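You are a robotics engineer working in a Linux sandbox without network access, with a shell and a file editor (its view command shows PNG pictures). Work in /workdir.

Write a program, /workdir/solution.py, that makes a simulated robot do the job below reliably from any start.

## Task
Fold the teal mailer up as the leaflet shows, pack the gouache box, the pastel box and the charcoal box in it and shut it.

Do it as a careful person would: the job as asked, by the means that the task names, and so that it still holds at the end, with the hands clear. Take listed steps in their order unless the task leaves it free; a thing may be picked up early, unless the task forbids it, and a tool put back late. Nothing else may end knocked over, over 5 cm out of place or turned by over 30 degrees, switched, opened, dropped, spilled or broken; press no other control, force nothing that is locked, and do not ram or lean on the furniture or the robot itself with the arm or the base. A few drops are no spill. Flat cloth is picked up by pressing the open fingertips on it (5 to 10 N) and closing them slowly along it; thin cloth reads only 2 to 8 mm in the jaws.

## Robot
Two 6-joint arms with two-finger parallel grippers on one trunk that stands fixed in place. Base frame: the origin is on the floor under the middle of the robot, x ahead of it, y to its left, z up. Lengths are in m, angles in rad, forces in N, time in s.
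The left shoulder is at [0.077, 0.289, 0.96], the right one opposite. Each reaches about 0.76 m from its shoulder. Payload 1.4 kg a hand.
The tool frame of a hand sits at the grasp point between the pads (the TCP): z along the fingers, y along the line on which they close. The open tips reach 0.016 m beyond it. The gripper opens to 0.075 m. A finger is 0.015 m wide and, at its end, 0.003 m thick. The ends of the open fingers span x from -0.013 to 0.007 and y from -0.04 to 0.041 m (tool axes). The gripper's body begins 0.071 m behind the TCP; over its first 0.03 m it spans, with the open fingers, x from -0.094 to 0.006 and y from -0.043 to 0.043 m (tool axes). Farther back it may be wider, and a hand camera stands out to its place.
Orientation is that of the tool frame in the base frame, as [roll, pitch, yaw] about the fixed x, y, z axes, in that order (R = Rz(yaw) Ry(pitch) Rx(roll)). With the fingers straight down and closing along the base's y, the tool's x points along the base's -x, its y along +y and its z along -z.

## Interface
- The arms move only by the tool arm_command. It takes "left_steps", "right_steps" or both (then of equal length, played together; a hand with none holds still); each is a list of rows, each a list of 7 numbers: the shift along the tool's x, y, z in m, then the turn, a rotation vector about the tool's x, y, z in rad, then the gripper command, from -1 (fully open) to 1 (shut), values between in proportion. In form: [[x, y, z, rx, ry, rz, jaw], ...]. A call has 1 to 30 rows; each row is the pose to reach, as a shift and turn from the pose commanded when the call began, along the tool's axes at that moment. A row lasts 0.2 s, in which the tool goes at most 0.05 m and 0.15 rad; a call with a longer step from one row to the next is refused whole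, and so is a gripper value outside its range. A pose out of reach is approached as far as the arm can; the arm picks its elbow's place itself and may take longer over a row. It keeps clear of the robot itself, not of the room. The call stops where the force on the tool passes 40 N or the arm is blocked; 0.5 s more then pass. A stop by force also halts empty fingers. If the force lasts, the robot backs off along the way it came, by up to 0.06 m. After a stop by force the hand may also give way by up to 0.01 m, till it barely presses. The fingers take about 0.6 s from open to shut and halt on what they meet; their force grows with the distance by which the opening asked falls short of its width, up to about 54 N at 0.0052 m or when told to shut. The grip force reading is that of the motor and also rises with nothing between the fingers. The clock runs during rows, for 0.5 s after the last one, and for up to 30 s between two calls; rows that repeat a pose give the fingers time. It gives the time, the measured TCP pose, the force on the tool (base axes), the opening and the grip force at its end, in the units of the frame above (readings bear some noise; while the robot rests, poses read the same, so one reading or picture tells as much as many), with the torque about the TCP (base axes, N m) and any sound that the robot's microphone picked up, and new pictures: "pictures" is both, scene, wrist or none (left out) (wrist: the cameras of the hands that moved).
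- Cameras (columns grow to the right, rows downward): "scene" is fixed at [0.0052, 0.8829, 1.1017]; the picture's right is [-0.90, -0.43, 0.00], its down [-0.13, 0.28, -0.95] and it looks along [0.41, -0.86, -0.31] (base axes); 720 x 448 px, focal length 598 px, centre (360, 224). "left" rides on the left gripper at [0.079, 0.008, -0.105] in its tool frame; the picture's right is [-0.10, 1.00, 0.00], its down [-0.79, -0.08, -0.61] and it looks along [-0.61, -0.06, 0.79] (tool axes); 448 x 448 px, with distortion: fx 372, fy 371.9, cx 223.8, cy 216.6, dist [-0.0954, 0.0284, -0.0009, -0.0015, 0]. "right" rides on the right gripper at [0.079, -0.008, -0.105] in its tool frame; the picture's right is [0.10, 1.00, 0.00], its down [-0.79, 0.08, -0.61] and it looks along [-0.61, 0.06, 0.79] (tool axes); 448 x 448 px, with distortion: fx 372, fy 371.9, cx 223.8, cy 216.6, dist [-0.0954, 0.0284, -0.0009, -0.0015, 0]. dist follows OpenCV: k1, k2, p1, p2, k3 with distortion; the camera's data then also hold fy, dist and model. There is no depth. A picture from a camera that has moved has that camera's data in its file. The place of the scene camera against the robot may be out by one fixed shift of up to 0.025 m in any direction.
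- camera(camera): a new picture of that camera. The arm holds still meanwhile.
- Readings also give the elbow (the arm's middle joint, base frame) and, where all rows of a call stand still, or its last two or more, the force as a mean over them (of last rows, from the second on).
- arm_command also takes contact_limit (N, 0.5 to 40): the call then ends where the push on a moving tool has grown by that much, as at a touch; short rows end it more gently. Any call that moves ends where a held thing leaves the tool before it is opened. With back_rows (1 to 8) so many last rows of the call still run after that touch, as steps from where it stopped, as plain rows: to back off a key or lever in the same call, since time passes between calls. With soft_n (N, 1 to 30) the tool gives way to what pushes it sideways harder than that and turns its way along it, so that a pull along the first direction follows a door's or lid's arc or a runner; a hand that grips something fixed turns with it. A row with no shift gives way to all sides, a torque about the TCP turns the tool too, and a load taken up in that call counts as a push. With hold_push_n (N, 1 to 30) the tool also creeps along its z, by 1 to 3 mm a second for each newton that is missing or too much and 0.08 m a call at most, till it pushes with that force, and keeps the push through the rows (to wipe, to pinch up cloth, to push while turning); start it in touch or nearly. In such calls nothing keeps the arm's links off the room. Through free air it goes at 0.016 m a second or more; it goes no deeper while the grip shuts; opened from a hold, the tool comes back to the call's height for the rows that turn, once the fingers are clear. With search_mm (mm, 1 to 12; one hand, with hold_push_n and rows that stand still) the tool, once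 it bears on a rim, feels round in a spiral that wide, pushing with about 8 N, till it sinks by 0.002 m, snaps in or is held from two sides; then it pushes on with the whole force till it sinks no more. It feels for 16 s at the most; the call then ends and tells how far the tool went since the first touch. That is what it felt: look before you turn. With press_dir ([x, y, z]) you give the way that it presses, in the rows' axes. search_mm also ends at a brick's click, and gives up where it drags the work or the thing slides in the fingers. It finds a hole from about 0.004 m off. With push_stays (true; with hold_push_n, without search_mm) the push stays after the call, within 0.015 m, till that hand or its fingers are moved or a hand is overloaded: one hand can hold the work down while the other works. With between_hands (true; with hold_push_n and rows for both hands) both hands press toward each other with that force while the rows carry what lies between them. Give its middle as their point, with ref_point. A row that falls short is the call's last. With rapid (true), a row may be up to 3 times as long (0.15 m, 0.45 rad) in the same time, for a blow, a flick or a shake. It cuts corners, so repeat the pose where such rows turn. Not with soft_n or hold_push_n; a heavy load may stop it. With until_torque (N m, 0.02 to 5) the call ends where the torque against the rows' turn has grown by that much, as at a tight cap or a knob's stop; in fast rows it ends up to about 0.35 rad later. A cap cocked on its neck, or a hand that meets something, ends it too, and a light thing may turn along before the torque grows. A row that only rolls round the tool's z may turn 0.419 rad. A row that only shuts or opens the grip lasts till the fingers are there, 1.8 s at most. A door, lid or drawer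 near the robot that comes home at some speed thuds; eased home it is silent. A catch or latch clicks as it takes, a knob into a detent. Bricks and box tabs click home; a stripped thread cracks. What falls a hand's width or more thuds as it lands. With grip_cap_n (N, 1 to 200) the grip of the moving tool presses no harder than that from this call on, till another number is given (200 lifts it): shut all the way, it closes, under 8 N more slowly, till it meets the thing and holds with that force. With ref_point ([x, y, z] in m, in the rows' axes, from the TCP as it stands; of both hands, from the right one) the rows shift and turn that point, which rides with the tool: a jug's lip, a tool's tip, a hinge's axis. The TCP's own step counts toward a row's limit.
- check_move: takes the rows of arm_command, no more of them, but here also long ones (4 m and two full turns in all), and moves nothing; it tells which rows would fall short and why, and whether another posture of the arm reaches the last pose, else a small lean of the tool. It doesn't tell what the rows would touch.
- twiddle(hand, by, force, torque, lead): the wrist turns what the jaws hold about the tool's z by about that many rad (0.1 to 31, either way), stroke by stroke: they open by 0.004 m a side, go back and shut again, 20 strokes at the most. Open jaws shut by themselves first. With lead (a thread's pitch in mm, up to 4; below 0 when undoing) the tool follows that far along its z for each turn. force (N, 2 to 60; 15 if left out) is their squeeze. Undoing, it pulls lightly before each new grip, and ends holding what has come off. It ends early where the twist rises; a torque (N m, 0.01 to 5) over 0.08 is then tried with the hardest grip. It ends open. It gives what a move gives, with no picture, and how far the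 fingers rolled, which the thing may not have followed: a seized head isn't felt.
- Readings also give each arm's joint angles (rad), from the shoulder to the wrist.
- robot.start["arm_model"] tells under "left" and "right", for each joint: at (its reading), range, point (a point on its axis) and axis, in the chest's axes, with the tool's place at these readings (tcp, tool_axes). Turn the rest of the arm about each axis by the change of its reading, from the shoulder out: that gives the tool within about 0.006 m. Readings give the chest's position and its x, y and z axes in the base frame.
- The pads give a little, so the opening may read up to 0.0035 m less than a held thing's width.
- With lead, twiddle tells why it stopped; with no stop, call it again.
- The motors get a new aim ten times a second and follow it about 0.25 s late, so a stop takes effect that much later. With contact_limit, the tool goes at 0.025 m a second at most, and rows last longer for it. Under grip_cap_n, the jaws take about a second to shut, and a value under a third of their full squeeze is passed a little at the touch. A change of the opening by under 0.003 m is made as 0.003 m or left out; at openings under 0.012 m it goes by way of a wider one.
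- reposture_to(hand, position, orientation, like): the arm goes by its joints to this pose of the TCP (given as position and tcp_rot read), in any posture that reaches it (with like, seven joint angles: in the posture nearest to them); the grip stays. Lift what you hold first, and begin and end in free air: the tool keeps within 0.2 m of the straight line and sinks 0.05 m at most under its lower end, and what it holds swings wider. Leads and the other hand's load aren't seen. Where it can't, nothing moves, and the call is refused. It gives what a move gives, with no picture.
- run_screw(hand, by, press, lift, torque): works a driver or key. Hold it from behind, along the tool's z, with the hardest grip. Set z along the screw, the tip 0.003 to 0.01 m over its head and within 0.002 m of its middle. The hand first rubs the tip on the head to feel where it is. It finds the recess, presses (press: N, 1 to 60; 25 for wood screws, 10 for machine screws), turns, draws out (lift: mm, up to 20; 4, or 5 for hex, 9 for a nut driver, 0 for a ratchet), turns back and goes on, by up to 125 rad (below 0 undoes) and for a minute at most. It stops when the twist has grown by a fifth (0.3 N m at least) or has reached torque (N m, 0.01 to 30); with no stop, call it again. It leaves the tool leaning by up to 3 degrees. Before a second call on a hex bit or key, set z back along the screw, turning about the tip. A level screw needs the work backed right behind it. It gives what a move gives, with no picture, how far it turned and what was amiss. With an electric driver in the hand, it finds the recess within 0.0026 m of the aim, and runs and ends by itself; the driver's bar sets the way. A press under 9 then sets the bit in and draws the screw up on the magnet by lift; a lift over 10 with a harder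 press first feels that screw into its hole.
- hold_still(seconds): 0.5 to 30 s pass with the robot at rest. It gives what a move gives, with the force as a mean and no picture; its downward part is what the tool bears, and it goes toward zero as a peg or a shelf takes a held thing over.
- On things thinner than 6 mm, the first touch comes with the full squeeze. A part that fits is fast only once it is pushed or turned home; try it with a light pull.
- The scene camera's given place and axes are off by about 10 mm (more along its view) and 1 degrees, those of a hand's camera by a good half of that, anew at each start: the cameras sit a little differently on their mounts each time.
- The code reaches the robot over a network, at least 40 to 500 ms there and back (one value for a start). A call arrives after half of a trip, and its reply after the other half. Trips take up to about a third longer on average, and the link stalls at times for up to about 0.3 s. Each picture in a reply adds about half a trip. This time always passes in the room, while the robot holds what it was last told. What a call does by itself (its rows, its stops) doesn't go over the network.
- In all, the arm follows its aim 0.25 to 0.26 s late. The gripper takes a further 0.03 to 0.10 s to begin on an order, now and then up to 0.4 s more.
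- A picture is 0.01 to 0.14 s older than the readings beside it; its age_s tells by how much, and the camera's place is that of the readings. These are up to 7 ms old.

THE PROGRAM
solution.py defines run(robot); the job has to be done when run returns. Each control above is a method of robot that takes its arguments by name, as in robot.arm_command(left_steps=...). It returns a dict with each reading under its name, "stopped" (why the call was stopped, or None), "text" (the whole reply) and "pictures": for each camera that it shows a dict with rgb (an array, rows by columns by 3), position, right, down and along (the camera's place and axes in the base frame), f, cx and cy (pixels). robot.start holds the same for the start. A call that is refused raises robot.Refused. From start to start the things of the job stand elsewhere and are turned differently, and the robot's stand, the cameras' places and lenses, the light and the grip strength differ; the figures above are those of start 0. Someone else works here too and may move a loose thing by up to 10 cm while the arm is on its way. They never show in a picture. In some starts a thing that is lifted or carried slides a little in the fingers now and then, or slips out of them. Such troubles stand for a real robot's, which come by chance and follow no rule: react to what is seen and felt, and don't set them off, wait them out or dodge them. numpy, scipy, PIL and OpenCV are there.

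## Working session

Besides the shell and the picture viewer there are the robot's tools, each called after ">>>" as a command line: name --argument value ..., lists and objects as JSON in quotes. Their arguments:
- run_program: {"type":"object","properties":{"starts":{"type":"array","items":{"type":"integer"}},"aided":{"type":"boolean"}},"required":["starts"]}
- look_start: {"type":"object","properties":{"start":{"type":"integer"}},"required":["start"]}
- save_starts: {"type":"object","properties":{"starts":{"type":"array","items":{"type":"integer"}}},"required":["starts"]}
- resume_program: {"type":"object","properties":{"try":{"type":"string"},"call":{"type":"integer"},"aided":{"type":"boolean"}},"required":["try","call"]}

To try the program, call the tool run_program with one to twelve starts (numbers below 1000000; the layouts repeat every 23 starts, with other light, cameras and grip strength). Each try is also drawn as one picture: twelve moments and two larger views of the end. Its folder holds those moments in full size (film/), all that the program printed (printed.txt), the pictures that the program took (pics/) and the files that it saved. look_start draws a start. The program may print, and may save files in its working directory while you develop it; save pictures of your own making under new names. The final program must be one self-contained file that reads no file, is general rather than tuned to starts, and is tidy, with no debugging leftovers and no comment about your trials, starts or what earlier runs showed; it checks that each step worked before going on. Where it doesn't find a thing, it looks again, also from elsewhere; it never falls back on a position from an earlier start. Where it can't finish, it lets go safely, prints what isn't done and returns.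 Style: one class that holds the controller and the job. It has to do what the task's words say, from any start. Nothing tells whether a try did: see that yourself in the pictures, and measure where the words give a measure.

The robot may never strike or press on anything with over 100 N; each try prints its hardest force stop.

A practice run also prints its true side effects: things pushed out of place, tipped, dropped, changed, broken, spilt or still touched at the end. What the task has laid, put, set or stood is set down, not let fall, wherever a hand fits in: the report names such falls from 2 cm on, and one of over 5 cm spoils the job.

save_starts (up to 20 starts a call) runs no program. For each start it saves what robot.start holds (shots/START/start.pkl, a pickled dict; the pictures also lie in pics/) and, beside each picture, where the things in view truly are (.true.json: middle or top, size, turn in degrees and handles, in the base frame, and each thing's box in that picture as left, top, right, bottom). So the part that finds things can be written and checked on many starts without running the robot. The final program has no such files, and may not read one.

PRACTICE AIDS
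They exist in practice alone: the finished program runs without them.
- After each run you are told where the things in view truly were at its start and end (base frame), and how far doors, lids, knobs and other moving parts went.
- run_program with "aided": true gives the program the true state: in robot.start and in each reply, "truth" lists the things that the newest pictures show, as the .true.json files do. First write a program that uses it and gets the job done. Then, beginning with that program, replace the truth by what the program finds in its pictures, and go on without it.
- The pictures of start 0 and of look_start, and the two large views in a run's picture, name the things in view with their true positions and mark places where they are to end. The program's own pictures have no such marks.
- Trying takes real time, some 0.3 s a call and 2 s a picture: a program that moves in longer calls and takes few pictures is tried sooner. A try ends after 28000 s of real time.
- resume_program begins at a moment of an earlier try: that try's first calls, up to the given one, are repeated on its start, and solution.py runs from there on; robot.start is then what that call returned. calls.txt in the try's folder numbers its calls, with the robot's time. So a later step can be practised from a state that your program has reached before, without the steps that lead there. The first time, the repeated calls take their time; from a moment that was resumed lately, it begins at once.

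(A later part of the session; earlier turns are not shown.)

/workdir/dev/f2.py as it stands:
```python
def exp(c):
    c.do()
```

```bash
cd /workdir && cat fin/64_boxes.py; cat tools/bad.py
```

```text
    # ------------------------------------------------------------ handling the boxes

    @staticmethod
    def mailer_points(angles, places):
        """Points all over the mailer, at each of some places."""
        grid = np.stack(np.meshgrid(np.arange(-0.24, 0.25, 0.02), np.arange(-0.13, 0.31, 0.02), [CARD / 2]), -1).reshape(-1, 3)
        points = [grid[panel_gap(name, grid) < 0] @ R.T + t for name, (R, t) in panel_frames(angles).items()]
        origins, axes = placed(places)
        return (origins[:, None] + np.vstack([rim(angles), *points]) @ transposed(axes)).reshape(-1, 3)

    def busy_points(self):
        """Points all over the part of the table that the mailer and the hands are going to sweep."""
        walls, pushes = self.places["walls"], self.plan_pushes(self.places["walls"])
        points = [self.mailer_points({}, np.vstack([self.x[PLACE], walls, *(push[3] for push in pushes)])),
                  self.mailer_points(WALLS_UP, self.plan_carry("left", HOLDS["front wall"][0], WALLS_UP, walls, self.places["right ears"]))]
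        points += [self.mailer_points(stage.shape, self.places[name][None]) for name, stage in STAGES.items()]
        points += [push[2] + (dx, dy, 0) for push in pushes for dx in (-0.015, 0.015) for dy in (-0.015, 0.015)]
        for name, stage in STAGES.items():
            for hand, keys in (pair for move in stage.moves for pair in move.items()):
                for k in keys:
                    balls = body_balls(hand, joints_at(hand, moved(k, *placed(self.places[name])))[0], k.width)
                    low = balls[:, 2] - BODY_RADII < TABLE_Z + 0.08
                    points += [balls[low] + BODY_RADII[low, None] * (Rz(a)[:, 0] - UP) * 0.8 for a in range(6)]
        return np.vstack(points)

    def is_inside(self, name):
        """Whether a box lies between the mailer's walls."""
        (origin, axes), (middle, box_axes) = self.mailer(), placed(self.boxes[name])
        outline = (middle + box_outline(name) @ box_axes.T - origin) @ axes
        return self.angle("left outer") > 45 and (np.abs(outline[:, :2]) < (0.097, 0.064)).all()

    def level_of(self, name):
        """How high a box lies, in mm: on another box, in the mailer, on the flat blank or on the table."""
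        if name in self.beneath:
            return self.level_of(self.beneath[name]) + BOXES[self.beneath[name]][0][2]
        if self.is_inside(name):
            return self.fill()
        origin, axes = self.mailer()
        gap = min(panel_gap(panel, (placed(self.boxes[name])[0] - origin) @ axes) for panel in PANELS)
        return CARD / MM * (gap < 0.01 and self.angle("front") < 45)

    def fill(self):
        return CARD / MM + sum(BOXES[name][0][2] for name in self.packed)

    def block_of(self, name):
        return box_block(name, self.boxes[name], self.level_of(name))

    def room_for_grasp(self, name, k, over_others=False):
        """The least room that the right arm has at keys on a box, beside the mailer and the other boxes too."""
        balls, room = self.room_for_arm("right", k)
        room = np.minimum(room, self.room_for_arm("right", shifted(k, 0, 0, HOVER))[1])
        room = np.minimum(room, (balls[..., 52:, 2] - BODY_RADII[52:]).min(-1) - TABLE_Z)
        origin, axes = self.mailer()
        for panel, (R, t) in panel_frames(self.x[ANGLES]).items():
            if self.angle("front") > 45:
                room = np.minimum(room, (panel_gap(panel, ((balls - origin) @ axes - t) @ R) - BODY_RADII).min(-1))
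        for other in self.boxes:
            if other != name and not (over_others and np.linalg.norm((self.block_of(other).centre - k.tip)[..., :2], axis=-1).max() < 0.04):
                room = np.minimum(room, (block_gap(self.block_of(other), balls) - BODY_RADII).min(-1) + 0.004)
        return room

    def plan_grasps(self, name, upright):
        """The best way to take a box for each lean of the hand: its merit, the grasp, and the hand's turn from the box."""
        (length, width, _), ways = BOXES[name][0], []
        for lean in (15, 5, 25) if upright else (15, 0, 27, 37, 47):
            options = []
            for roll, along in [(0, 0)] if upright else [(r, a * length) for r in (0, -12, 12) for a in (0, -0.25, 0.25)]:
                for grasp in (Grasp(lean, roll, along, 75), Grasp(lean, roll, along, width + 16)):
                    awkward = abs(lean - 15) / 10 + abs(roll) / 4 + abs(along) / 12 + (grasp.opening < 75) * 3
                    for flip in (0, math.pi):
                        k = box_key(self.boxes[name] + flip * UP, self.level_of(name), grasp)
                        room = self.room_for_grasp(name, k, name in self.beneath) / MM
                        if room > 5:
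                            options.append((min(room, 18) - awkward, grasp, flip))
            ways += sorted(options)[-1:]
        return ways

    def free_places(self, name):
        """Where a box could lie: sets of places, each with its level and the box beneath it or None."""
        grid, others = table_grid(0.015).reshape(-1, 3), [other for other in self.boxes if other != name]
        distance, bearing = from_base("right", grid)
        near = (self.on_table(grid) > 0.03) & (self.room_for(grid[:, None]) > 0.03) & (distance < 0.68)
        places = np.vstack([np.c_[grid[near, :2], (bearing[near] + twist) * DEG] for twist in range(-90, 91, 22)])
        origins, axes = placed(places)
        outlines = origins[:, None] + box_outline(name) @ transposed(axes)
        room = np.minimum(self.on_table(outlines).min(1), self.room_for(outlines))
        room = np.minimum(room, leeway(name, places, self.covered()) - 0.012)
        for other in others:
            room = np.minimum(room, block_gap(self.block_of(other), outlines + 0.008 * UP).min(1) - 0.012)
        return [(places[room > 0.007], 0, None)] + [
            (self.boxes[other] + np.outer((0, math.pi), UP), self.level_of(other) + BOXES[other][0][2], other)
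            for other in others if other not in self.beneath.values()]

    def plan_parking(self, name, ways, busy, need, measure=np.min):
        """How best to put a box out of the way: grasp, turn, key, place and the box beneath; `need` values a handy place."""
        options = []
        for places, level, other in self.free_places(name):
            clear = leeway(name, places, busy, level, measure)
            if other:
                clear = np.minimum(clear, leeway(other, self.boxes[other][None], busy, self.level_of(other), measure))
            places, clear = places[clear > LEEWAY], clear[clear > LEEWAY]
            if len(places):
                handy = self.room_for_grasp(name, box_key(places, level, Grasp(22, 0, 0, BOXES[name][0][1] + 16)), other) > 0.008
                on_top = np.max([self.room_for_grasp(name, box_key(places, 34, Grasp(lean, 0, 0, 66)), other) for lean in (15, 32, 47)], 0)
                score = (np.minimum(clear, 0.025) + 0.15 * clear - 0.005 * place_distance(places, self.boxes[name])) / MM
                score += 25 * ((leeway("charcoal", places, busy, 34) > LEEWAY) & (on_top > 0.008)) + need * handy - 12 * bool(other)
                for merit, grasp, flip in ways:
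                    room = self.room_for_grasp(name, box_key(places, level, grasp), other) / MM
                    scores = np.where(room > 2, score + np.minimum(room, 18) + merit / 2 - 40 * (room < 7), -99)
                    place = places[scores.argmax()]
                    options.append((scores.max(), grasp, flip, box_key(place, level, grasp, True), place, other))
        best = max(options, key=lambda option: option[0], default=(-99,))
        return best[1:] if best[0] > -99 else None

    def sight_box(self, name, view, reach):
        """Looks for a box in a picture, near where it is thought to be."""
        score, place = self.see_box(view, name, self.boxes[name][:2], reach, self.level_of(name) * MM)
        if score > BOX_LIKENESS:
            self.boxes[name] = place
        return score > BOX_LIKENESS

    def locate_box(self, name):
        """Looks at a box from close by; if it is not there, round about; and then all over the table."""
        self.park("left")
        for reach, distances in ((0.04, (0.17, 0.25)), (0.12, (0.24, 0.32)), (0.15, (0.3, 0.42)), (0.15, (0.3, 0.42))):
            options = self.viewpoints("right", self.block_of(name).centre, 20, distances) if name in self.boxes else []
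            if options:
                self.travel("right", min(options, key=lambda k: (k.R @ SIGHT)[2] + self.random.uniform(0, reach * 2)))
                if self.sight_box(name, self.snap("right"), reach):
                    return
        self.boxes.pop(name, None)
        self.beneath.pop(name, None)
        self.note_boxes(self.survey(("right",)))
        if name not in self.boxes:
            raise RuntimeError(f"the {name} box is not to be seen")

    def note_boxes(self, views):
        """Finds the boxes whose places are not known."""
        sightings = self.find_boxes(views, [name for name in BOXES if name not in self.boxes and name not in self.packed])
        for score, name, place in sorted(((s, name, p) for name in sightings for s, p in sightings[name]), key=lambda s: -s[0]):
            apart = all(np.linalg.norm((place - other)[:2]) > 0.03 for other in self.boxes.values())
            if score > BOX_LIKENESS and name not in self.boxes and apart:
                self.boxes[name] = place

    def draw_near(self, name):
        """Draws a box that cannot be grasped toward the arm with a fingertip: by one end, so that it turns, or by its top."""
        (origin, axes), (length, width, height) = placed(self.boxes[name]), BOXES[name][0]
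        foot, radial = origin + self.level_of(name) * MM * UP, Rz(from_base("right", origin)[1] * DEG)[:, 0]
        span = 0.35 * MM / np.abs(radial @ axes[:, :2] / (length, width)).max()
        strokes = [(0.3, foot + height * MM * UP + np.outer((span, span - 2 * span / (1 - FOLLOWING)), radial), 4)]
        spots = [(a * length, s * width / 2, (0, s, 0)) for a in (-0.3, 0, 0.3) for s in (-1, 1)]
        for along, across, normal in spots + [(s * length / 2, 0, (s, 0, 0)) for s in (-1, 1)]:
            arm, outward = axes @ (along, across, 0) * MM, axes @ normal
            aligning = np.cross(arm, -outward)[2] * np.cross(axes[:, 0], radial)[2] * (axes[:, 0] @ radial)
            strokes.append((outward @ radial + 40 * aligning, foot + arm + np.outer((0.022, -0.04), outward) + 0.005 * UP, 0))
        options = []
        for merit, tips, newtons in strokes:
            for twist in (0, -70, 70):
                room = self.room_for_grasp(name, pusher("right", twist, tips)).min()
                options.append((merit + 10 * min(room, 0.02) - 9 * (room < 0.003), twist, tips, newtons))
        score, twist, tips, newtons = max(options, key=lambda option: option[0])
        if score < -5:
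            raise RuntimeError(f"the {name} box is out of reach")
        self.stroke("right", twist, tips, newtons)
        self.boxes[name] = self.boxes[name] + (tips[1] - tips[0]) / 2

    def has_box(self, name):
        return abs(self.width("right") / MM - BOXES[name][0][1]) < 5

    def pick_up(self, name, grasp, flip):
        """Checks from above that a box still lies there, and closes the fingers on it; gives the key of that."""
        before, level = self.boxes[name], self.level_of(name)
        above = shifted(box_key(before + flip * UP, level, grasp), 0, 0, HOVER)
        back = shifted(above, *(25 * above.R[:, 0] + 15 * UP))
        self.travel("right", back if self.room_for_arm("right", back)[1] > 0.008 else above)
        if self.sight_box(name, self.snap("right"), 0.11) and np.linalg.norm((before - self.boxes[name])[:2]) > 0.02:
            raise RuntimeError(f"the {name} box has been moved")
        if abs(wrap(2 * (self.boxes[name] - before)[2])) > 0.4:
            raise RuntimeError(f"the {name} box has been turned")
        flip += math.pi * (abs(wrap((self.boxes[name] - before)[2])) > 2)
        k = box_key(self.boxes[name] + flip * UP, level, grasp)
        self.move("right", shifted(k, 0, 0, 22), exact=True)
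        self.move("right", k, speed=0.05)
        self.move("right", k._replace(grip=True), hold=9, grip_cap_n=25)
        if not self.has_box(name):
            raise RuntimeError(f"the {name} box is not in the fingers")
        return k._replace(grip=True)

    def set_down(self, name, k, hover):
        """Lowers a held box to a key, and lets go when it rests at the right height."""
        self.move("right", shifted(k, 0, 0, 10), speed=0.08, exact=True)
        self.land("right", pressing(shifted(k, 0, 0, -1), 3), hold=1)
        if not self.has_box(name) or self.where("right").tip[2] > k.tip[2] + 0.012:
            self.move("right", shifted(k, 0, 0, hover))
            raise RuntimeError(f"the {name} box does not come to rest")
        wide = opened(k, BOXES[name][0][1] + 10)
        self.move("right", wide, hold=2, grip_cap_n=200)
        self.move("right", shifted(wide, 0, 0, hover))

    def move_box(self, name, grasp, flip, goal, hover):
        """Takes a box and sets it down at a key; if that fails, it goes back to where it was."""
        k = self.pick_up(name, grasp, flip)
        balls = self.block_of(name).centre + (box_outline(name) * (0.8, 0.65, 0)) @ Rz(self.boxes[name][2]).T
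        self.load["right"] = (balls - k.tip) @ k.R + TIP
        place, beneath = self.boxes.pop(name), self.beneath.pop(name, None)
        try:
            self.move("right", shifted(k, 0, 0, HOVER), speed=0.08)
            self.travel("right", shifted(goal, 0, 0, hover))
            if hover > HOVER:
                self.glance("right")
            self.set_down(name, goal, hover)
        except RuntimeError:
            if self.has_box(name):
                self.travel("right", shifted(k, 0, 0, HOVER))
                self.set_down(name, k, HOVER)
                self.beneath.update({name: beneath} if beneath else {})
            self.boxes[name] = np.r_[self.where("right").tip[:2], place[2]]
            raise
        finally:
            self.load["right"] = NO_LOAD

    def covered(self):
        return swept(self.mailer_points(self.x[ANGLES], self.x[None, PLACE]))

    def put_aside(self, name, busy=None):
        """Puts a box clear of what is going to be swept or, failing that, where it is handy."""
        ways = self.plan_grasps(name, False)
        if not ways:
            return self.draw_near(name)
        plan = busy and self.plan_parking(name, ways, busy, 8)
        if busy and not plan and self.plan_grasps(name, True):
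            plan = self.plan_parking(name, ways, busy, 8, np.mean)
        plan = plan or self.plan_parking(name, ways, self.covered(), 40)
        if not plan:
            raise RuntimeError(f"there is no place for the {name} box")
        grasp, flip, goal, place, other = plan
        self.move_box(name, grasp, flip, goal, HOVER)
        self.boxes[name] = place
        if other:
            self.beneath[name] = other

    def leeway_of(self, name, busy):
        return leeway(name, self.boxes[name][None], busy, self.level_of(name))[0]

    def in_the_way(self, busy):
        """The boxes that lie where the work is to be done, the farthest from the right arm first."""
        names = [name for name in self.boxes if name not in self.beneath.values() and self.handled.count(name) < 6
                 and self.leeway_of(name, busy) < LEEWAY * (0.5 if name in self.handled else 2)]
        return sorted(names, key=lambda name: (self.handled.count(name), -from_base("right", self.boxes[name])[0]))

    def clear_box(self, name, busy):
        self.handled.append(name)
        self.locate_box(name)
        if name in self.in_the_way(busy):
            self.put_aside(name, busy)
            self.locate_box(name)

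    def plan_packing(self, name):
        """The grasp, the hand's turn and the key in the tray with which a box goes in level; None if there are none."""
        options = []
        for merit, grasp, flip in self.plan_grasps(name, True):
            goal, = self.at("right", in_tray(self.fill() + 5, grasp.opening, grasp.lean))
            room = min(self.room_for_arm("right", shifted(goal, 0, 0, z))[1] for z in (0, 100 - self.fill())) / MM
            if room > 4:
                options.append((merit + min(room, 18), grasp, flip, goal))
        return max(options, key=lambda option: option[0])[1:] if options else None

    def pack(self, due):
        """Puts a box into the mailer and sees that it lies there, or else does what has to be done before that."""
        name = due
        while name in self.beneath.values():
            name = next(upper for upper, lower in self.beneath.items() if lower == name)
        self.locate_box(name)
        if name != due or not self.is_inside(name):
            plan = name == due and self.plan_packing(name)
            if not plan:
                return self.put_aside(name)
            self.move_box(name, *plan, 100 - self.fill())
            self.boxes[name] = self.x[PLACE]
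            self.sight_box(name, self.snap("right"), 0.03)
            self.doubt(0.004, 2)
            self.look("right", 1)
        if self.is_inside(name):
            del self.boxes[name]
            self.packed.append(name)
import sys,glob
for d in sorted(glob.glob(f'/workdir/runs/{sys.argv[1]}_start*')):
    L=open(d+'/log.txt').read().split('\n'); print('==',d[-12:],L[-2][:90])
    step='';mark=''
    for l in L:
        if l.startswith('#'): mark=l
        elif l.startswith('  ') and not l.startswith('   '): step=l.strip()
        if 'BAD' in l or 'JUMP' in l or l.startswith('!!') or 'Error' in l: print(' ',mark,step,'|',l.strip()[:int(sys.argv[2]) if sys.argv[2:] else 130])
```

```bash
cd /workdir && ./mk2 dev/f2.py
```

```text
(no output)
```

>>> run_program --starts '[33,23,24,26,27,28,30,32,34,35]' --aided true

```text
start 33: the program ran to its end; ended at 1274 s after 1289 calls; force stops 0; side effects: none; picture: runs/076_start33/film.png
truly, at the start (base frame, m): teal mailer middle [0.301, 0.126, 0.742], turned -23.0 degrees; gouache box middle [0.662, -0.037, 0.748], turned 129.0 degrees; teal mailer inside top [0.302, 0.13, 0.743], turned -23.0 degrees; pastel box middle [0.489, -0.151, 0.748], turned 118.0 degrees; charcoal box middle [0.578, -0.074, 0.748], turned -34.0 degrees; teal mailer back wall middle [0.336, 0.211, 0.742], turned to 0.0 degrees (shut 90.0, open 0.0); teal mailer front wall middle [0.265, 0.041, 0.742], turned to -0.0 degrees (shut 90.0, open 0.0); teal mailer right outer wall middle [0.422, 0.075, 0.742], turned to 0.0 degrees (shut 90.0, open 0.0); teal mailer left outer wall middle [0.179, 0.177, 0.742], turned to 0.0 degrees (shut 90.0, open 0.0); teal mailer right back ear middle [0.448, 0.163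, 0.742], turned to -0.0 degrees (shut 90.0, open 0.0); teal mailer left back ear middle [0.224, 0.257, 0.742], turned to -0.0 degrees (shut 90.0, open 0.0); teal mailer right front ear middle [0.377, -0.005, 0.742], turned to -0.0 degrees (shut 90.0, open 0.0); teal mailer left front ear middle [0.153, 0.089, 0.742], turned to -0.0 degrees (shut 90.0, open 0.0); teal mailer right wall top middle [0.456, 0.061, 0.742], turned to -0.0 degrees (shut 90.0, open 0.0); teal mailer left wall top middle [0.145, 0.191, 0.742], turned to -0.0 degrees (shut 90.0, open 0.0); teal mailer lid middle [0.372, 0.295, 0.742], turned to -0.0 degrees (shut 90.0, open 0.0)
truly, at the end (base frame, m): teal mailer middle [0.405, 0.025, 0.741], turned -104.0 degrees; teal mailer left wall top middle [0.428, 0.117, 0.808], turned to 94.1 degrees (shut 90.0, open 0.0); teal mailer right wall top middle [0.381, -0.068, 0.808], turned to 92.1 degrees (shut 90.0, open 0.0); teal mailer left outer wall middle [0.429, 0.12, 0.775], turned to 89.6 degrees (shut 90.0, open 0.0); teal mailer left inner wall middle [0.427, 0.113, 0.775], turned to 85.3 degrees (shut 90.0, open 0.0); teal mailer right outer wall middle [0.38, -0.071, 0.775], turned to 89.6 degrees (shut 90.0, open 0.0); teal mailer right inner wall middle [0.382, -0.064, 0.775], turned to 87.3 degrees (shut 90.0, open 0.0); teal mailer right lid wing middle [0.384, -0.059, 0.781], turned to 91.4 degrees (shut 90.0, open 0.0); teal mailer front wall middle [0.347, 0.039, 0.775], turned to 89.3 degrees (shut 90.0, open 0.0); teal mailer tuck flap middle [0.35, 0.038, 0.774], turned to 88.3 degrees (shut 90.0, open 0.0); teal mailer lid middle [0.405, 0.024, 0.806], turned to 91.4 degrees (shut 90.0, open 0.0); teal mailer back wall middle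 [0.461, 0.01, 0.775], turned to 91.0 degrees (shut 90.0, open 0.0)
truly, parts that move: teal mailer back wall turns from 90 (shut) to 0 (open) degrees: 0 at the start, -0.1 to 143.7 on the way, 91 at the end; teal mailer front wall turns from 90 (shut) to 0 (open) degrees: -0 at the start, -0 to 147.8 on the way, 89.3 at the end; teal mailer right outer wall turns from 90 (shut) to 0 (open) degrees: 0 at the start, 0 to 90.4 on the way, 89.6 at the end; teal mailer left outer wall turns from 90 (shut) to 0 (open) degrees: 0 at the start, 0 to 90.4 on the way, 89.6 at the end; teal mailer right back ear turns from 90 (shut) to 0 (open) degrees: -0 at the start, -16.5 to 141.4 on the way, 89.5 at the end; teal mailer left back ear turns from 90 (shut) to 0 (open) degrees: -0 at the start, -16.5 to 146.8 on the way, 89.5 at the end; teal mailer right front ear turns from 90 (shut) to 0 (open) degrees: -0 at the start, -27.7 to 151.9 on the way, 89.5 at the end; teal mailer left front ear turns from 90 (shut) to 0 (open) degrees: -0 at the start, -27.7 to 162.5 on the way, 89.5 at the end

start 23: the program ran to its end; ended at 1111 s after 1118 calls; force stops 0; side effects: none; picture: runs/076_start23/film.png
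truly, at the start (base frame, m): teal mailer middle [0.401, 0.204, 0.742], turned -21.0 degrees; gouache box middle [0.476, -0.061, 0.748], turned 106.0 degrees; teal mailer inside top [0.403, 0.208, 0.743], turned -21.0 degrees; pastel box middle [0.519, -0.226, 0.748], turned -174.0 degrees; charcoal box middle [0.324, -0.243, 0.748], turned 154.0 degrees; teal mailer front wall middle [0.368, 0.118, 0.742], turned to -0.0 degrees (shut 90.0, open 0.0); teal mailer left front ear middle [0.255, 0.163, 0.742], turned to -0.0 degrees (shut 90.0, open 0.0); teal mailer left outer wall middle [0.278, 0.252, 0.742], turned to -0.1 degrees (shut 90.0, open 0.0); teal mailer back wall middle [0.435, 0.291, 0.742], turned to -0.1 degrees (shut 90.0, open 0.0); teal mailer left wall top middle [0.244, 0.265, 0.742], turned to -0.0 degrees (shut 90.0, open 0.0); teal mailer right front ear middle [0.482, 0.075, 0.742], turned to -0.0 degrees (shut 90.0, open 0.0); teal mailer right outer wall middle [0.524, 0.157, 0.742], turned to -0.0 degrees (shut 90.0, open 0.0); teal mailer left back ear middle [0.321, 0.333, 0.742], turned to -0.0 degrees (shut 90.0, open 0.0); teal mailer left inner wall middle [0.21, 0.278, 0.741], turned to -0.0 degrees (shut 90.0, open 0.0); teal mailer right wall top middle [0.559, 0.143, 0.742], turned to -0.0 degrees (shut 90.0, open 0.0); teal mailer right back ear middle [0.547, 0.245, 0.742], turned to -0.0 degrees (shut 90.0, open 0.0)
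truly, at the end (base frame, m): teal mailer middle [0.424, 0.024, 0.741], turned -102.0 degrees; teal mailer left wall top middle [0.445, 0.117, 0.808], turned to 92.8 degrees (shut 90.0, open 0.0); teal mailer right wall top middle [0.404, -0.068, 0.808], turned to 91.0 degrees (shut 90.0, open 0.0); teal mailer left outer wall middle [0.445, 0.121, 0.775], turned to 89.6 degrees (shut 90.0, open 0.0); teal mailer left inner wall middle [0.444, 0.114, 0.775], turned to 86.6 degrees (shut 90.0, open 0.0); teal mailer right outer wall middle [0.403, -0.072, 0.775], turned to 89.6 degrees (shut 90.0, open 0.0); teal mailer right inner wall middle [0.404, -0.065, 0.775], turned to 88.4 degrees (shut 90.0, open 0.0); teal mailer right lid wing middle [0.407, -0.06, 0.781], turned to 92.8 degrees (shut 90.0, open 0.0); teal mailer front wall middle [0.366, 0.037, 0.775], turned to 89.3 degrees (shut 90.0, open 0.0); teal mailer tuck flap middle [0.369, 0.037, 0.774], turned to 88.3 degrees (shut 90.0, open 0.0); teal mailer lid middle [0.425, 0.024, 0.806], turned to 91.4 degrees (shut 90.0, open 0.0); teal mailer back wall middle [0.481, 0.012, 0.775], turned to 91.0 degrees (shut 90.0, open 0.0)
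truly, parts that move: teal mailer front wall turns from 90 (shut) to 0 (open) degrees: -0 at the start, -0 to 145 on the way, 89.3 at the end; teal mailer left front ear turns from 90 (shut) to 0 (open) degrees: -0 at the start, -19.9 to 150.2 on the way, 89.5 at the end; teal mailer left outer wall turns from 90 (shut) to 0 (open) degrees: -0.1 at the start, -0.1 to 90.4 on the way, 89.6 at the end; teal mailer back wall turns from 90 (shut) to 0 (open) degrees: -0.1 at the start, -0.1 to 144.5 on the way, 91 at the end; teal mailer left wall top turns from 90 (shut) to 0 (open) degrees: -0 at the start, -0.1 to 98.8 on the way, 92.8 at the end; teal mailer right front ear turns from 90 (shut) to 0 (open) degrees: -0 at the start, -19.9 to 148.1 on the way, 89.5 at the end; teal mailer right outer wall turns from 90 (shut) to 0 (open) degrees: -0 at the start, -0 to 90.4 on the way, 89.6 at the end; teal mailer left back ear turns from 90 (shut) to 0 (open) degrees: -0 at the start, -18.5 to 142.6 on the way, 89.5 at the end

start 24: the program ran to its end; ended at 1402 s after 1199 calls; force stops 0; side effects: none; picture: runs/076_start24/film.png
truly, at the start (base frame, m): teal mailer middle [0.419, 0.068, 0.741], turned -85.0 degrees; gouache box middle [0.509, -0.245, 0.748], turned -118.0 degrees; teal mailer inside top [0.423, 0.069, 0.743], turned -85.0 degrees; pastel box middle [0.284, -0.202, 0.748], turned 100.0 degrees; charcoal box middle [0.386, -0.265, 0.748], turned -82.0 degrees; teal mailer front wall middle [0.328, 0.06, 0.741], turned to 0.0 degrees (shut 90.0, open 0.0); teal mailer left front ear middle [0.317, 0.18, 0.741], turned to -0.0 degrees (shut 90.0, open 0.0); teal mailer left outer wall middle [0.407, 0.2, 0.741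], turned to -0.0 degrees (shut 90.0, open 0.0); teal mailer left wall top middle [0.404, 0.236, 0.741], turned to 0.0 degrees (shut 90.0, open 0.0); teal mailer right front ear middle [0.34, -0.061, 0.741], turned to -0.0 degrees (shut 90.0, open 0.0); teal mailer left inner wall middle [0.4, 0.272, 0.741], turned to 0.0 degrees (shut 90.0, open 0.0); teal mailer back wall middle [0.512, 0.077, 0.741], turned to -0.0 degrees (shut 90.0, open 0.0); teal mailer right outer wall middle [0.432, -0.063, 0.741], turned to -0.0 degrees (shut 90.0, open 0.0); teal mailer left back ear middle [0.499, 0.198, 0.741], turned to 0.0 degrees (shut 90.0, open 0.0); teal mailer right wall top middle [0.435, -0.1, 0.741], turned to 0.0 degrees (shut 90.0, open 0.0); teal mailer right back ear middle [0.522, -0.044, 0.741], turned to 0.0 degrees (shut 90.0, open 0.0)
truly, at the end (base frame, m): teal mailer middle [0.422, 0.025, 0.741], turned -101.0 degrees; teal mailer left wall top middle [0.44, 0.119, 0.808], turned to 93.3 degrees (shut 90.0, open 0.0); violet segment middle [0.309, 0.479, 0.752], turned -101.0 degrees; teal mailer right wall top middle [0.404, -0.068, 0.808], turned to 91.4 degrees (shut 90.0, open 0.0); green segment middle [0.379, 0.479, 0.752], turned 94.0 degrees; teal mailer left outer wall middle [0.441, 0.122, 0.775], turned to 89.6 degrees (shut 90.0, open 0.0); teal mailer right outer wall middle [0.403, -0.072, 0.775], turned to 89.6 degrees (shut 90.0, open 0.0); teal mailer right inner wall middle [0.404, -0.065, 0.775], turned to 88.0 degrees (shut 90.0, open 0.0); teal mailer right lid wing middle [0.407, -0.059, 0.781], turned to 92.7 degrees (shut 90.0, open 0.0); teal mailer front wall middle [0.364, 0.037, 0.775], turned to 89.3 degrees (shut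 90.0, open 0.0); teal mailer tuck flap middle [0.367, 0.036, 0.774], turned to 88.4 degrees (shut 90.0, open 0.0); teal mailer lid middle [0.422, 0.025, 0.806], turned to 91.2 degrees (shut 90.0, open 0.0); vermilion segment middle [0.311, 0.567, 0.753], turned 79.0 degrees; orange triangle middle [0.485, 0.481, 0.752], turned 0.0 degrees; red segment middle [0.379, 0.567, 0.752], turned 93.0 degrees; teal mailer back wall middle [0.479, 0.014, 0.775], turned to 91.1 degrees (shut 90.0, open 0.0)
truly, parts that move: teal mailer front wall turns from 90 (shut) to 0 (open) degrees: 0 at the start, 0 to 146.3 on the way, 89.3 at the end; teal mailer left front ear turns from 90 (shut) to 0 (open) degrees: -0 at the start, -23.1 to 152.5 on the way, 89.5 at the end; teal mailer left outer wall turns from 90 (shut) to 0 (open) degrees: -0 at the start, -0 to 90.4 on the way, 89.6 at the end; teal mailer left wall top turns from 90 (shut) to 0 (open) degrees: 0 at the start, -0.2 to 99.8 on the way, 93.3 at the end; teal mailer right front ear turns from 90 (shut) to 0 (open) degrees: -0 at the start, -23.1 to 155.8 on the way, 89.5 at the end; teal mailer left inner wall turns from 90 (shut) to 0 (open) degrees: 0 at the start, -0.1 to 107 on the way, 86 at the end; teal mailer back wall turns from 90 (shut) to 0 (open) degrees: -0 at the start, -0.1 to 143.9 on the way, 91.1 at the end; teal mailer right outer wall turns from 90 (shut) to 0 (open) degrees: -0 at the start, -0 to 90.4 on the way, 89.6 at the end

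start 26: the program ran to its end; ended at 1173 s after 1146 calls; force stops 0; side effects: none; picture: runs/076_start26/film.png
truly, at the start (base frame, m): teal mailer middle [0.441, 0.113, 0.741], turned -63.0 degrees; gouache box middle [0.539, -0.309, 0.748], turned -178.0 degrees; teal mailer inside top [0.445, 0.115, 0.743], turned -63.0 degrees; pastel box middle [0.411, -0.343, 0.748], turned 30.0 degrees; charcoal box middle [0.449, -0.143, 0.748], turned -25.0 degrees; teal mailer left front ear middle [0.305, 0.18, 0.741], turned to -0.0 degrees (shut 90.0, open 0.0); teal mailer front wall middle [0.359, 0.071, 0.741], turned to 0.0 degrees (shut 90.0, open 0.0); teal mailer right front ear middle [0.415, -0.036, 0.741], turned to -0.0 degrees (shut 90.0, open 0.0); teal mailer left outer wall middle [0.381, 0.231, 0.741], turned to -0.0 degrees (shut 90.0, open 0.0); teal mailer left wall top middle [0.365, 0.264, 0.741], turned to 0.0 degrees (shut 90.0, open 0.0); teal mailer right inner wall middle [0.534, -0.07, 0.741], turned to 0.0 degrees (shut 90.0, open 0.0); teal mailer right wall top middle [0.517, -0.038, 0.741], turned to 0.0 degrees (shut 90.0, open 0.0); teal mailer left inner wall middle [0.348, 0.296, 0.741], turned to 0.0 degrees (shut 90.0, open 0.0); teal mailer right outer wall middle [0.501, -0.005, 0.741], turned to -0.0 degrees (shut 90.0, open 0.0); teal mailer left back ear middle [0.468, 0.262, 0.741], turned to 0.0 degrees (shut 90.0, open 0.0); teal mailer back wall middle [0.524, 0.155, 0.741], turned to -0.0 degrees (shut 90.0, open 0.0)
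truly, at the end (base frame, m): charcoal box middle [0.425, 0.028, 0.785], turned 78.0 degrees; teal mailer left wall top middle [0.443, 0.12, 0.808], turned to 93.2 degrees (shut 90.0, open 0.0); teal mailer right wall top middle [0.404, -0.067, 0.808], turned to 91.3 degrees (shut 90.0, open 0.0); teal mailer left outer wall middle [0.443, 0.123, 0.775], turned to 89.6 degrees (shut 90.0, open 0.0); teal mailer left lid wing middle [0.442, 0.111, 0.781], turned to 91.0 degrees (shut 90.0, open 0.0); teal mailer right outer wall middle [0.403, -0.07, 0.775], turned to 89.6 degrees (shut 90.0, open 0.0); violet segment middle [0.359, 0.529, 0.752], turned -101.0 degrees; teal mailer right inner wall middle [0.405, -0.063, 0.775], turned to 88.1 degrees (shut 90.0, open 0.0); teal mailer right lid wing middle [0.407, -0.057, 0.781], turned to 93.8 degrees (shut 90.0, open 0.0); teal mailer front wall middle [0.365, 0.039, 0.775], turned to 89.3 degrees (shut 90.0, open 0.0); teal mailer tuck flap middle [0.368, 0.038, 0.774], turned to 88.3 degrees (shut 90.0, open 0.0); teal mailer lid middle [0.424, 0.026, 0.806], turned to 91.3 degrees (shut 90.0, open 0.0); green segment middle [0.429, 0.529, 0.752], turned 94.0 degrees; vermilion segment middle [0.361, 0.617, 0.753], turned 79.0 degrees; teal mailer back wall middle [0.481, 0.015, 0.775], turned to 91.0 degrees (shut 90.0, open 0.0); orange triangle middle [0.535, 0.531, 0.752], turned 0.0 degrees
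truly, parts that move: teal mailer left front ear turns from 90 (shut) to 0 (open) degrees: -0 at the start, -27.4 to 147.2 on the way, 89.5 at the end; teal mailer front wall turns from 90 (shut) to 0 (open) degrees: 0 at the start, 0 to 147.7 on the way, 89.3 at the end; teal mailer right front ear turns from 90 (shut) to 0 (open) degrees: -0 at the start, -27.4 to 153.3 on the way, 89.5 at the end; teal mailer left outer wall turns from 90 (shut) to 0 (open) degrees: -0 at the start, -0.2 to 90.4 on the way, 89.6 at the end; teal mailer left wall top turns from 90 (shut) to 0 (open) degrees: 0 at the start, -0.2 to 99.6 on the way, 93.2 at the end; teal mailer right inner wall turns from 90 (shut) to 0 (open) degrees: 0 at the start, -0.1 to 108.7 on the way, 88.1 at the end; teal mailer right wall top turns from 90 (shut) to 0 (open) degrees: 0 at the start, -0.2 to 99.7 on the way, 91.3 at the end; teal mailer left inner wall turns from 90 (shut) to 0 (open) degrees: 0 at the start, -0.1 to 107.8 on the way, 86.1 at the end

start 27: the program ran to its end; ended at 1085 s after 1152 calls; force stops 0; side effects: none; picture: runs/076_start27/film.png
truly, at the start (base frame, m): teal mailer middle [0.372, 0.177, 0.742], turned -39.0 degrees; gouache box middle [0.33, -0.091, 0.748], turned 29.0 degrees; teal mailer inside top [0.375, 0.18, 0.743], turned -39.0 degrees; pastel box middle [0.318, -0.24, 0.748], turned -105.0 degrees; charcoal box middle [0.451, -0.267, 0.748], turned 138.0 degrees; teal mailer front wall middle [0.314, 0.106, 0.742], turned to -0.0 degrees (shut 90.0, open 0.0); teal mailer left front ear middle [0.221, 0.183, 0.742], turned to -0.0 degrees (shut 90.0, open 0.0); teal mailer left outer wall middle [0.27, 0.261,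 0.742], turned to -0.0 degrees (shut 90.0, open 0.0); teal mailer right front ear middle [0.408, 0.029, 0.742], turned to -0.0 degrees (shut 90.0, open 0.0); teal mailer right outer wall middle [0.474, 0.093, 0.742], turned to 0.0 degrees (shut 90.0, open 0.0); teal mailer left wall top middle [0.242, 0.284, 0.742], turned to -0.0 degrees (shut 90.0, open 0.0); teal mailer back wall middle [0.431, 0.248, 0.742], turned to -0.0 degrees (shut 90.0, open 0.0); teal mailer left back ear middle [0.336, 0.324, 0.742], turned to -0.0 degrees (shut 90.0, open 0.0); teal mailer right wall top middle [0.502, 0.069, 0.742], turned to -0.0 degrees (shut 90.0, open 0.0); teal mailer left inner wall middle [0.214, 0.307, 0.742], turned to -0.0 degrees (shut 90.0, open 0.0); teal mailer right back ear middle [0.524, 0.17, 0.742], turned to -0.0 degrees (shut 90.0, open 0.0)
truly, at the end (base frame, m): charcoal box middle [0.415, 0.014, 0.785], turned -101.0 degrees; violet segment middle [0.259, 0.479, 0.752], turned -101.0 degrees; green segment middle [0.329, 0.479, 0.752], turned 94.0 degrees; teal mailer left wall top middle [0.431, 0.113, 0.808], turned to 93.2 degrees (shut 90.0, open 0.0); teal mailer right wall top middle [0.396, -0.074, 0.808], turned to 91.0 degrees (shut 90.0, open 0.0); teal mailer left outer wall middle [0.432, 0.116, 0.775], turned to 89.6 degrees (shut 90.0, open 0.0); teal mailer left lid wing middle [0.43, 0.103, 0.781], turned to 93.4 degrees (shut 90.0, open 0.0); teal mailer left inner wall middle [0.43, 0.109, 0.775], turned to 86.2 degrees (shut 90.0, open 0.0); teal mailer right outer wall middle [0.395, -0.077, 0.775], turned to 89.6 degrees (shut 90.0, open 0.0); teal mailer right inner wall middle [0.396, -0.07, 0.775], turned to 88.4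 degrees (shut 90.0, open 0.0); teal mailer right lid wing middle [0.398, -0.064, 0.781], turned to 94.5 degrees (shut 90.0, open 0.0); orange triangle middle [0.435, 0.481, 0.752], turned 0.0 degrees; teal mailer front wall middle [0.355, 0.031, 0.775], turned to 89.3 degrees (shut 90.0, open 0.0); vermilion segment middle [0.261, 0.567, 0.753], turned 79.0 degrees; teal mailer tuck flap middle [0.358, 0.03, 0.774], turned to 88.4 degrees (shut 90.0, open 0.0); red segment middle [0.329, 0.567, 0.752], turned 93.0 degrees
truly, parts that move: teal mailer front wall turns from 90 (shut) to 0 (open) degrees: -0 at the start, -0 to 148.4 on the way, 89.3 at the end; teal mailer left front ear turns from 90 (shut) to 0 (open) degrees: -0 at the start, -27.8 to 149.9 on the way, 89.5 at the end; teal mailer left outer wall turns from 90 (shut) to 0 (open) degrees: -0 at the start, -0 to 90.4 on the way, 89.6 at the end; teal mailer right front ear turns from 90 (shut) to 0 (open) degrees: -0 at the start, -27.8 to 149.9 on the way, 89.5 at the end; teal mailer right outer wall turns from 90 (shut) to 0 (open) degrees: 0 at the start, 0 to 90.4 on the way, 89.6 at the end; teal mailer left wall top turns from 90 (shut) to 0 (open) degrees: -0 at the start, -0.1 to 99.8 on the way, 93.2 at the end; teal mailer back wall turns from 90 (shut) to 0 (open) degrees: -0 at the start, -0.1 to 145.8 on the way, 91 at the end; teal mailer left back ear turns from 90 (shut) to 0 (open) degrees: -0 at the start, -21.8 to 147.4 on the way, 89.5 at the end

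start 28: the program ran to its end; ended at 1335 s after 1351 calls; force stops 0; side effects: none; picture: runs/076_start28/film.png
truly, at the start (base frame, m): teal mailer middle [0.29, 0.204, 0.742], turned -60.0 degrees; gouache box middle [0.594, 0.059, 0.748], turned 150.0 degrees; teal mailer inside top [0.294, 0.206, 0.743], turned -60.0 degrees; pastel box middle [0.639, -0.252, 0.748], turned -135.0 degrees; charcoal box middle [0.624, -0.136, 0.748], turned 69.0 degrees; teal mailer back wall middle [0.371, 0.25, 0.742], turned to 0.0 degrees (shut 90.0, open 0.0); teal mailer right back ear middle [0.43, 0.144, 0.742], turned to -0.0 degrees (shut 90.0, open 0.0); teal mailer right outer wall middle [0.356, 0.09, 0.742], turned to 0.0 degrees (shut 90.0, open 0.0); teal mailer right wall top middle [0.374, 0.058, 0.742], turned to -0.0 degrees (shut 90.0, open 0.0); teal mailer front wall middle [0.21, 0.158, 0.742], turned to -0.0 degrees (shut 90.0, open 0.0); teal mailer lid middle [0.449, 0.295, 0.742], turned to -0.0 degrees (shut 90.0, open 0.0); teal mailer right front ear middle [0.272, 0.053, 0.742], turned to -0.0 degrees (shut 90.0, open 0.0); teal mailer right lid wing middle [0.505, 0.199, 0.742], turned to -0.0 degrees (shut 90.0, open 0.0); teal mailer left back ear middle [0.309, 0.355, 0.742], turned to -0.0 degrees (shut 90.0, open 0.0); teal mailer right inner wall middle [0.392, 0.026, 0.742], turned to -0.0 degrees (shut 90.0, open 0.0); teal mailer left outer wall middle [0.224, 0.318, 0.742], turned to 0.0 degrees (shut 90.0, open 0.0)
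truly, at the end (base frame, m): teal mailer left wall top middle [0.455, 0.129, 0.808], turned to 93.4 degrees (shut 90.0, open 0.0); teal mailer left outer wall middle [0.456, 0.132, 0.775], turned to 89.6 degrees (shut 90.0, open 0.0); teal mailer right wall top middle [0.401, -0.054, 0.808], turned to 91.2 degrees (shut 90.0, open 0.0); teal mailer left inner wall middle [0.454, 0.125, 0.775], turned to 86.0 degrees (shut 90.0, open 0.0); teal mailer front wall middle [0.371, 0.054, 0.775], turned to 89.3 degrees (shut 90.0, open 0.0); teal mailer tuck flap middle [0.374, 0.054, 0.774], turned to 88.2 degrees (shut 90.0, open 0.0); orange triangle middle [0.109, 0.506, 0.752], turned 45.0 degrees; teal mailer right outer wall middle [0.4, -0.057, 0.775], turned to 89.6 degrees (shut 90.0, open 0.0); teal mailer right inner wall middle [0.402, -0.05, 0.775], turned to 88.2 degrees (shut 90.0, open 0.0); teal mailer lid middle [0.429, 0.037, 0.806], turned to 91.4 degrees (shut 90.0, open 0.0); teal mailer right lid wing middle [0.405, -0.045, 0.781], turned to 91.9 degrees (shut 90.0, open 0.0); teal mailer back wall middle [0.484, 0.021, 0.775], turned to 90.9 degrees (shut 90.0, open 0.0)
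truly, parts that move: teal mailer back wall turns from 90 (shut) to 0 (open) degrees: 0 at the start, 0 to 139.6 on the way, 90.9 at the end; teal mailer right back ear turns from 90 (shut) to 0 (open) degrees: -0 at the start, -7.3 to 142.5 on the way, 89.5 at the end; teal mailer right outer wall turns from 90 (shut) to 0 (open) degrees: 0 at the start, 0 to 90.4 on the way, 89.6 at the end; teal mailer right wall top turns from 90 (shut) to 0 (open) degrees: -0 at the start, -0.2 to 99.5 on the way, 91.2 at the end; teal mailer front wall turns from 90 (shut) to 0 (open) degrees: -0 at the start, -0 to 144.9 on the way, 89.3 at the end; teal mailer lid turns from 90 (shut) to 0 (open) degrees: -0 at the start, -35.5 to 91.4 on the way, 91.4 at the end; teal mailer right front ear turns from 90 (shut) to 0 (open) degrees: -0 at the start, -19.5 to 155.4 on the way, 89.5 at the end; teal mailer right lid wing turns from 90 (shut) to 0 (open) degrees: -0 at the start, -0 to 158.8 on the way, 91.9 at the end

start 30: the program ran to its end; ended at 1218 s after 1184 calls; force stops 0; side effects: none; picture: runs/076_start30/film.png
truly, at the start (base frame, m): teal mailer middle [0.405, 0.099, 0.742], turned -101.0 degrees; gouache box middle [0.415, -0.22, 0.748], turned 111.0 degrees; teal mailer inside top [0.409, 0.099, 0.743], turned -101.0 degrees; pastel box middle [0.506, -0.294, 0.748], turned -106.0 degrees; charcoal box middle [0.352, -0.405, 0.748], turned -16.0 degrees; teal mailer right front ear middle [0.292, -0.002, 0.742], turned to -0.0 degrees (shut 90.0, open 0.0); teal mailer front wall middle [0.314, 0.117, 0.742], turned to -0.0 degrees (shut 90.0, open 0.0); teal mailer right outer wall middle [0.38, -0.03, 0.742], turned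 to 0.0 degrees (shut 90.0, open 0.0); teal mailer right wall top middle [0.373, -0.066, 0.742], turned to -0.0 degrees (shut 90.0, open 0.0); teal mailer right inner wall middle [0.366, -0.102, 0.742], turned to -0.0 degrees (shut 90.0, open 0.0); teal mailer left front ear middle [0.339, 0.236, 0.742], turned to -0.0 degrees (shut 90.0, open 0.0); teal mailer right back ear middle [0.471, -0.037, 0.742], turned to -0.0 degrees (shut 90.0, open 0.0); teal mailer back wall middle [0.496, 0.082, 0.742], turned to 0.0 degrees (shut 90.0, open 0.0); teal mailer left outer wall middle [0.43, 0.229, 0.742], turned to 0.0 degrees (shut 90.0, open 0.0); teal mailer left wall top middle [0.437, 0.265, 0.742], turned to -0.0 degrees (shut 90.0, open 0.0); teal mailer left back ear middle [0.518, 0.201, 0.742], turned to -0.0 degrees (shut 90.0, open 0.0)
truly, at the end (base frame, m): teal mailer middle [0.41, 0.019, 0.741], turned -103.0 degrees; violet segment middle [0.309, 0.479, 0.752], turned -101.0 degrees; teal mailer left wall top middle [0.432, 0.112, 0.808], turned to 91.3 degrees (shut 90.0, open 0.0); teal mailer right wall top middle [0.388, -0.074, 0.808], turned to 91.8 degrees (shut 90.0, open 0.0); green segment middle [0.379, 0.479, 0.752], turned 94.0 degrees; teal mailer left outer wall middle [0.432, 0.115, 0.775], turned to 89.6 degrees (shut 90.0, open 0.0); teal mailer right outer wall middle [0.387, -0.077, 0.775], turned to 89.6 degrees (shut 90.0, open 0.0); teal mailer right inner wall middle [0.389, -0.07, 0.775], turned to 87.6 degrees (shut 90.0, open 0.0); teal mailer right lid wing middle [0.392, -0.064, 0.781], turned to 94.6 degrees (shut 90.0, open 0.0); teal mailer front wall middle [0.352, 0.033, 0.775], turned to 89.4 degrees (shut 90.0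, open 0.0); teal mailer tuck flap middle [0.355, 0.032, 0.774], turned to 88.3 degrees (shut 90.0, open 0.0); vermilion segment middle [0.311, 0.567, 0.753], turned 79.0 degrees; teal mailer lid middle [0.41, 0.019, 0.806], turned to 91.3 degrees (shut 90.0, open 0.0); orange triangle middle [0.485, 0.481, 0.752], turned 0.0 degrees; red segment middle [0.379, 0.567, 0.752], turned 93.0 degrees; violet triangle middle [0.485, 0.556, 0.752], turned 0.0 degrees
truly, parts that move: teal mailer right front ear turns from 90 (shut) to 0 (open) degrees: -0 at the start, -27.8 to 152.1 on the way, 89.5 at the end; teal mailer front wall turns from 90 (shut) to 0 (open) degrees: -0 at the start, -0 to 148.3 on the way, 89.4 at the end; teal mailer right outer wall turns from 90 (shut) to 0 (open) degrees: 0 at the start, 0 to 90.4 on the way, 89.6 at the end; teal mailer right wall top turns from 90 (shut) to 0 (open) degrees: -0 at the start, -0 to 99.7 on the way, 91.8 at the end; teal mailer right inner wall turns from 90 (shut) to 0 (open) degrees: -0 at the start, -0 to 111.6 on the way, 87.6 at the end; teal mailer left front ear turns from 90 (shut) to 0 (open) degrees: -0 at the start, -27.8 to 158.5 on the way, 89.5 at the end; teal mailer right back ear turns from 90 (shut) to 0 (open) degrees: -0 at the start, -17.5 to 141.2 on the way, 89.5 at the end; teal mailer back wall turns from 90 (shut) to 0 (open) degrees: 0 at the start, -0.1 to 144.1 on the way, 91 at the end

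start 32: the program ran to its end; ended at 1341 s after 1218 calls; force stops 0; side effects: none; picture: runs/076_start32/film.png
truly, at the start (base frame, m): teal mailer middle [0.356, 0.16, 0.742], turned -84.0 degrees; gouache box middle [0.43, -0.187, 0.748], turned -92.0 degrees; teal mailer inside top [0.36, 0.16, 0.743], turned -84.0 degrees; pastel box middle [0.299, -0.192, 0.748], turned 59.0 degrees; charcoal box middle [0.424, -0.336, 0.748], turned 176.0 degrees; teal mailer front wall middle [0.265, 0.15, 0.742], turned to -0.0 degrees (shut 90.0, open 0.0); teal mailer right front ear middle [0.278, 0.03, 0.742], turned to -0.0 degrees (shut 90.0, open 0.0); teal mailer right outer wall middle [0.37, 0.029, 0.742], turned to 0.0 degrees (shut 90.0, open 0.0); teal mailer right wall top middle [0.374, -0.008, 0.742], turned to -0.0 degrees (shut 90.0, open 0.0); teal mailer back wall middle [0.448, 0.169, 0.742], turned to 0.0 degrees (shut 90.0, open 0.0); teal mailer right back ear middle [0.46, 0.049, 0.742], turned to -0.0 degrees (shut 90.0, open 0.0); teal mailer right inner wall middle [0.378, -0.044, 0.742], turned to -0.0 degrees (shut 90.0, open 0.0); teal mailer left front ear middle [0.253, 0.271, 0.742], turned to -0.0 degrees (shut 90.0, open 0.0); teal mailer left outer wall middle [0.343, 0.291, 0.742], turned to 0.0 degrees (shut 90.0, open 0.0); teal mailer left back ear middle [0.434, 0.29, 0.742], turned to -0.0 degrees (shut 90.0, open 0.0); teal mailer left wall top middle [0.339, 0.328, 0.742], turned to -0.0 degrees (shut 90.0, open 0.0)
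truly, at the end (base frame, m): teal mailer middle [0.416, 0.016, 0.741], turned -105.0 degrees; teal mailer right wall top middle [0.392, -0.076, 0.808], turned to 91.4 degrees (shut 90.0, open 0.0); teal mailer left wall top middle [0.441, 0.108, 0.809], turned to 89.6 degrees (shut 90.0, open 0.0); teal mailer right outer wall middle [0.391, -0.079, 0.775], turned to 89.6 degrees (shut 90.0, open 0.0); teal mailer right inner wall middle [0.393, -0.073, 0.775], turned to 88.0 degrees (shut 90.0, open 0.0); teal mailer right lid wing middle [0.395, -0.067, 0.781], turned to 93.2 degrees (shut 90.0, open 0.0); teal mailer left outer wall middle [0.442, 0.111, 0.775], turned to 89.6 degrees (shut 90.0, open 0.0); teal mailer left lid wing middle [0.44, 0.1, 0.781], turned to 89.7 degrees (shut 90.0, open 0.0); teal mailer front wall middle [0.359, 0.031, 0.775], turned to 89.3 degrees (shut 90.0, open 0.0); teal mailer tuck flap middle [0.362, 0.03, 0.774], turned to 88.3 degrees (shut 90.0, open 0.0); teal mailer lid middle [0.417, 0.016, 0.806], turned to 91.4 degrees (shut 90.0, open 0.0); orange triangle middle [0.485, 0.531, 0.752], turned 0.0 degrees; teal mailer back wall middle [0.473, 0.001, 0.775], turned to 91.0 degrees (shut 90.0, open 0.0)
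truly, parts that move: teal mailer front wall turns from 90 (shut) to 0 (open) degrees: -0 at the start, -0 to 146.8 on the way, 89.3 at the end; teal mailer right front ear turns from 90 (shut) to 0 (open) degrees: -0 at the start, -24.7 to 155.3 on the way, 89.5 at the end; teal mailer right outer wall turns from 90 (shut) to 0 (open) degrees: 0 at the start, 0 to 90.4 on the way, 89.6 at the end; teal mailer right wall top turns from 90 (shut) to 0 (open) degrees: -0 at the start, -0.1 to 99.6 on the way, 91.4 at the end; teal mailer back wall turns from 90 (shut) to 0 (open) degrees: 0 at the start, -0.1 to 144 on the way, 91 at the end; teal mailer right back ear turns from 90 (shut) to 0 (open) degrees: -0 at the start, -17.5 to 143.1 on the way, 89.5 at the end; teal mailer right inner wall turns from 90 (shut) to 0 (open) degrees: -0 at the start, -0.1 to 109.6 on the way, 88 at the end; teal mailer left front ear turns from 90 (shut) to 0 (open) degrees: -0 at the start, -24.7 to 147.5 on the way, 89.5 at the end

start 34: the program ran to its end; ended at 1324 s after 1180 calls; force stops 0; side effects: none; picture: runs/076_start34/film.png
truly, at the start (base frame, m): teal mailer middle [0.435, 0.226, 0.742], turned 28.0 degrees; gouache box middle [0.45, -0.08, 0.748], turned 154.0 degrees; teal mailer inside top [0.433, 0.23, 0.743], turned 28.0 degrees; pastel box middle [0.521, -0.289, 0.748], turned -74.0 degrees; charcoal box middle [0.405, -0.253, 0.748], turned -25.0 degrees; teal mailer left wall top middle [0.286, 0.146, 0.742], turned to -0.0 degrees (shut 90.0, open 0.0); teal mailer left outer wall middle [0.319, 0.164, 0.742], turned to -0.0 degrees (shut 90.0, open 0.0); teal mailer left inner wall middle [0.254, 0.129, 0.741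], turned to -0.0 degrees (shut 90.0, open 0.0); teal mailer left front ear middle [0.371, 0.089, 0.742], turned to -0.0 degrees (shut 90.0, open 0.0); teal mailer left back ear middle [0.285, 0.249, 0.742], turned to -0.0 degrees (shut 90.0, open 0.0); teal mailer front wall middle [0.479, 0.145, 0.742], turned to -0.0 degrees (shut 90.0, open 0.0); teal mailer back wall middle [0.391, 0.308, 0.742], turned to -0.0 degrees (shut 90.0, open 0.0); teal mailer left lid wing middle [0.249, 0.335, 0.742], turned to -0.0 degrees (shut 90.0, open 0.0); teal mailer lid middle [0.348, 0.388, 0.742], turned to -0.0 degrees (shut 90.0, open 0.0); leaflet middle [0.726, -0.21, 0.873], turned -89.0 degrees; teal mailer right outer wall middle [0.551, 0.289, 0.742], turned to 0.0 degrees (shut 90.0, open 0.0)
truly, at the end (base frame, m): teal mailer middle [0.411, 0.024, 0.741], turned -103.0 degrees; teal mailer left wall top middle [0.432, 0.117, 0.808], turned to 93.3 degrees (shut 90.0, open 0.0); teal mailer right wall top middle [0.389, -0.068, 0.808], turned to 91.6 degrees (shut 90.0, open 0.0); teal mailer left outer wall middle [0.433, 0.12, 0.775], turned to 89.6 degrees (shut 90.0, open 0.0); teal mailer left lid wing middle [0.431, 0.108, 0.781], turned to 90.8 degrees (shut 90.0, open 0.0); teal mailer right outer wall middle [0.388, -0.072, 0.775], turned to 89.6 degrees (shut 90.0, open 0.0); teal mailer right inner wall middle [0.39, -0.065, 0.775], turned to 87.8 degrees (shut 90.0, open 0.0); teal mailer right lid wing middle [0.392, -0.059, 0.781], turned to 93.0 degrees (shut 90.0, open 0.0); teal mailer front wall middle [0.353, 0.038, 0.775], turned to 89.3 degrees (shut 90.0, open 0.0); teal mailer tuck flap middle [0.356, 0.037, 0.774], turned to 88.5 degrees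 (shut 90.0, open 0.0); teal mailer lid middle [0.411, 0.024, 0.806], turned to 91.1 degrees (shut 90.0, open 0.0); violet segment middle [0.359, 0.579, 0.752], turned -101.0 degrees; green segment middle [0.429, 0.579, 0.752], turned 94.0 degrees; teal mailer back wall middle [0.467, 0.011, 0.775], turned to 91.1 degrees (shut 90.0, open 0.0)
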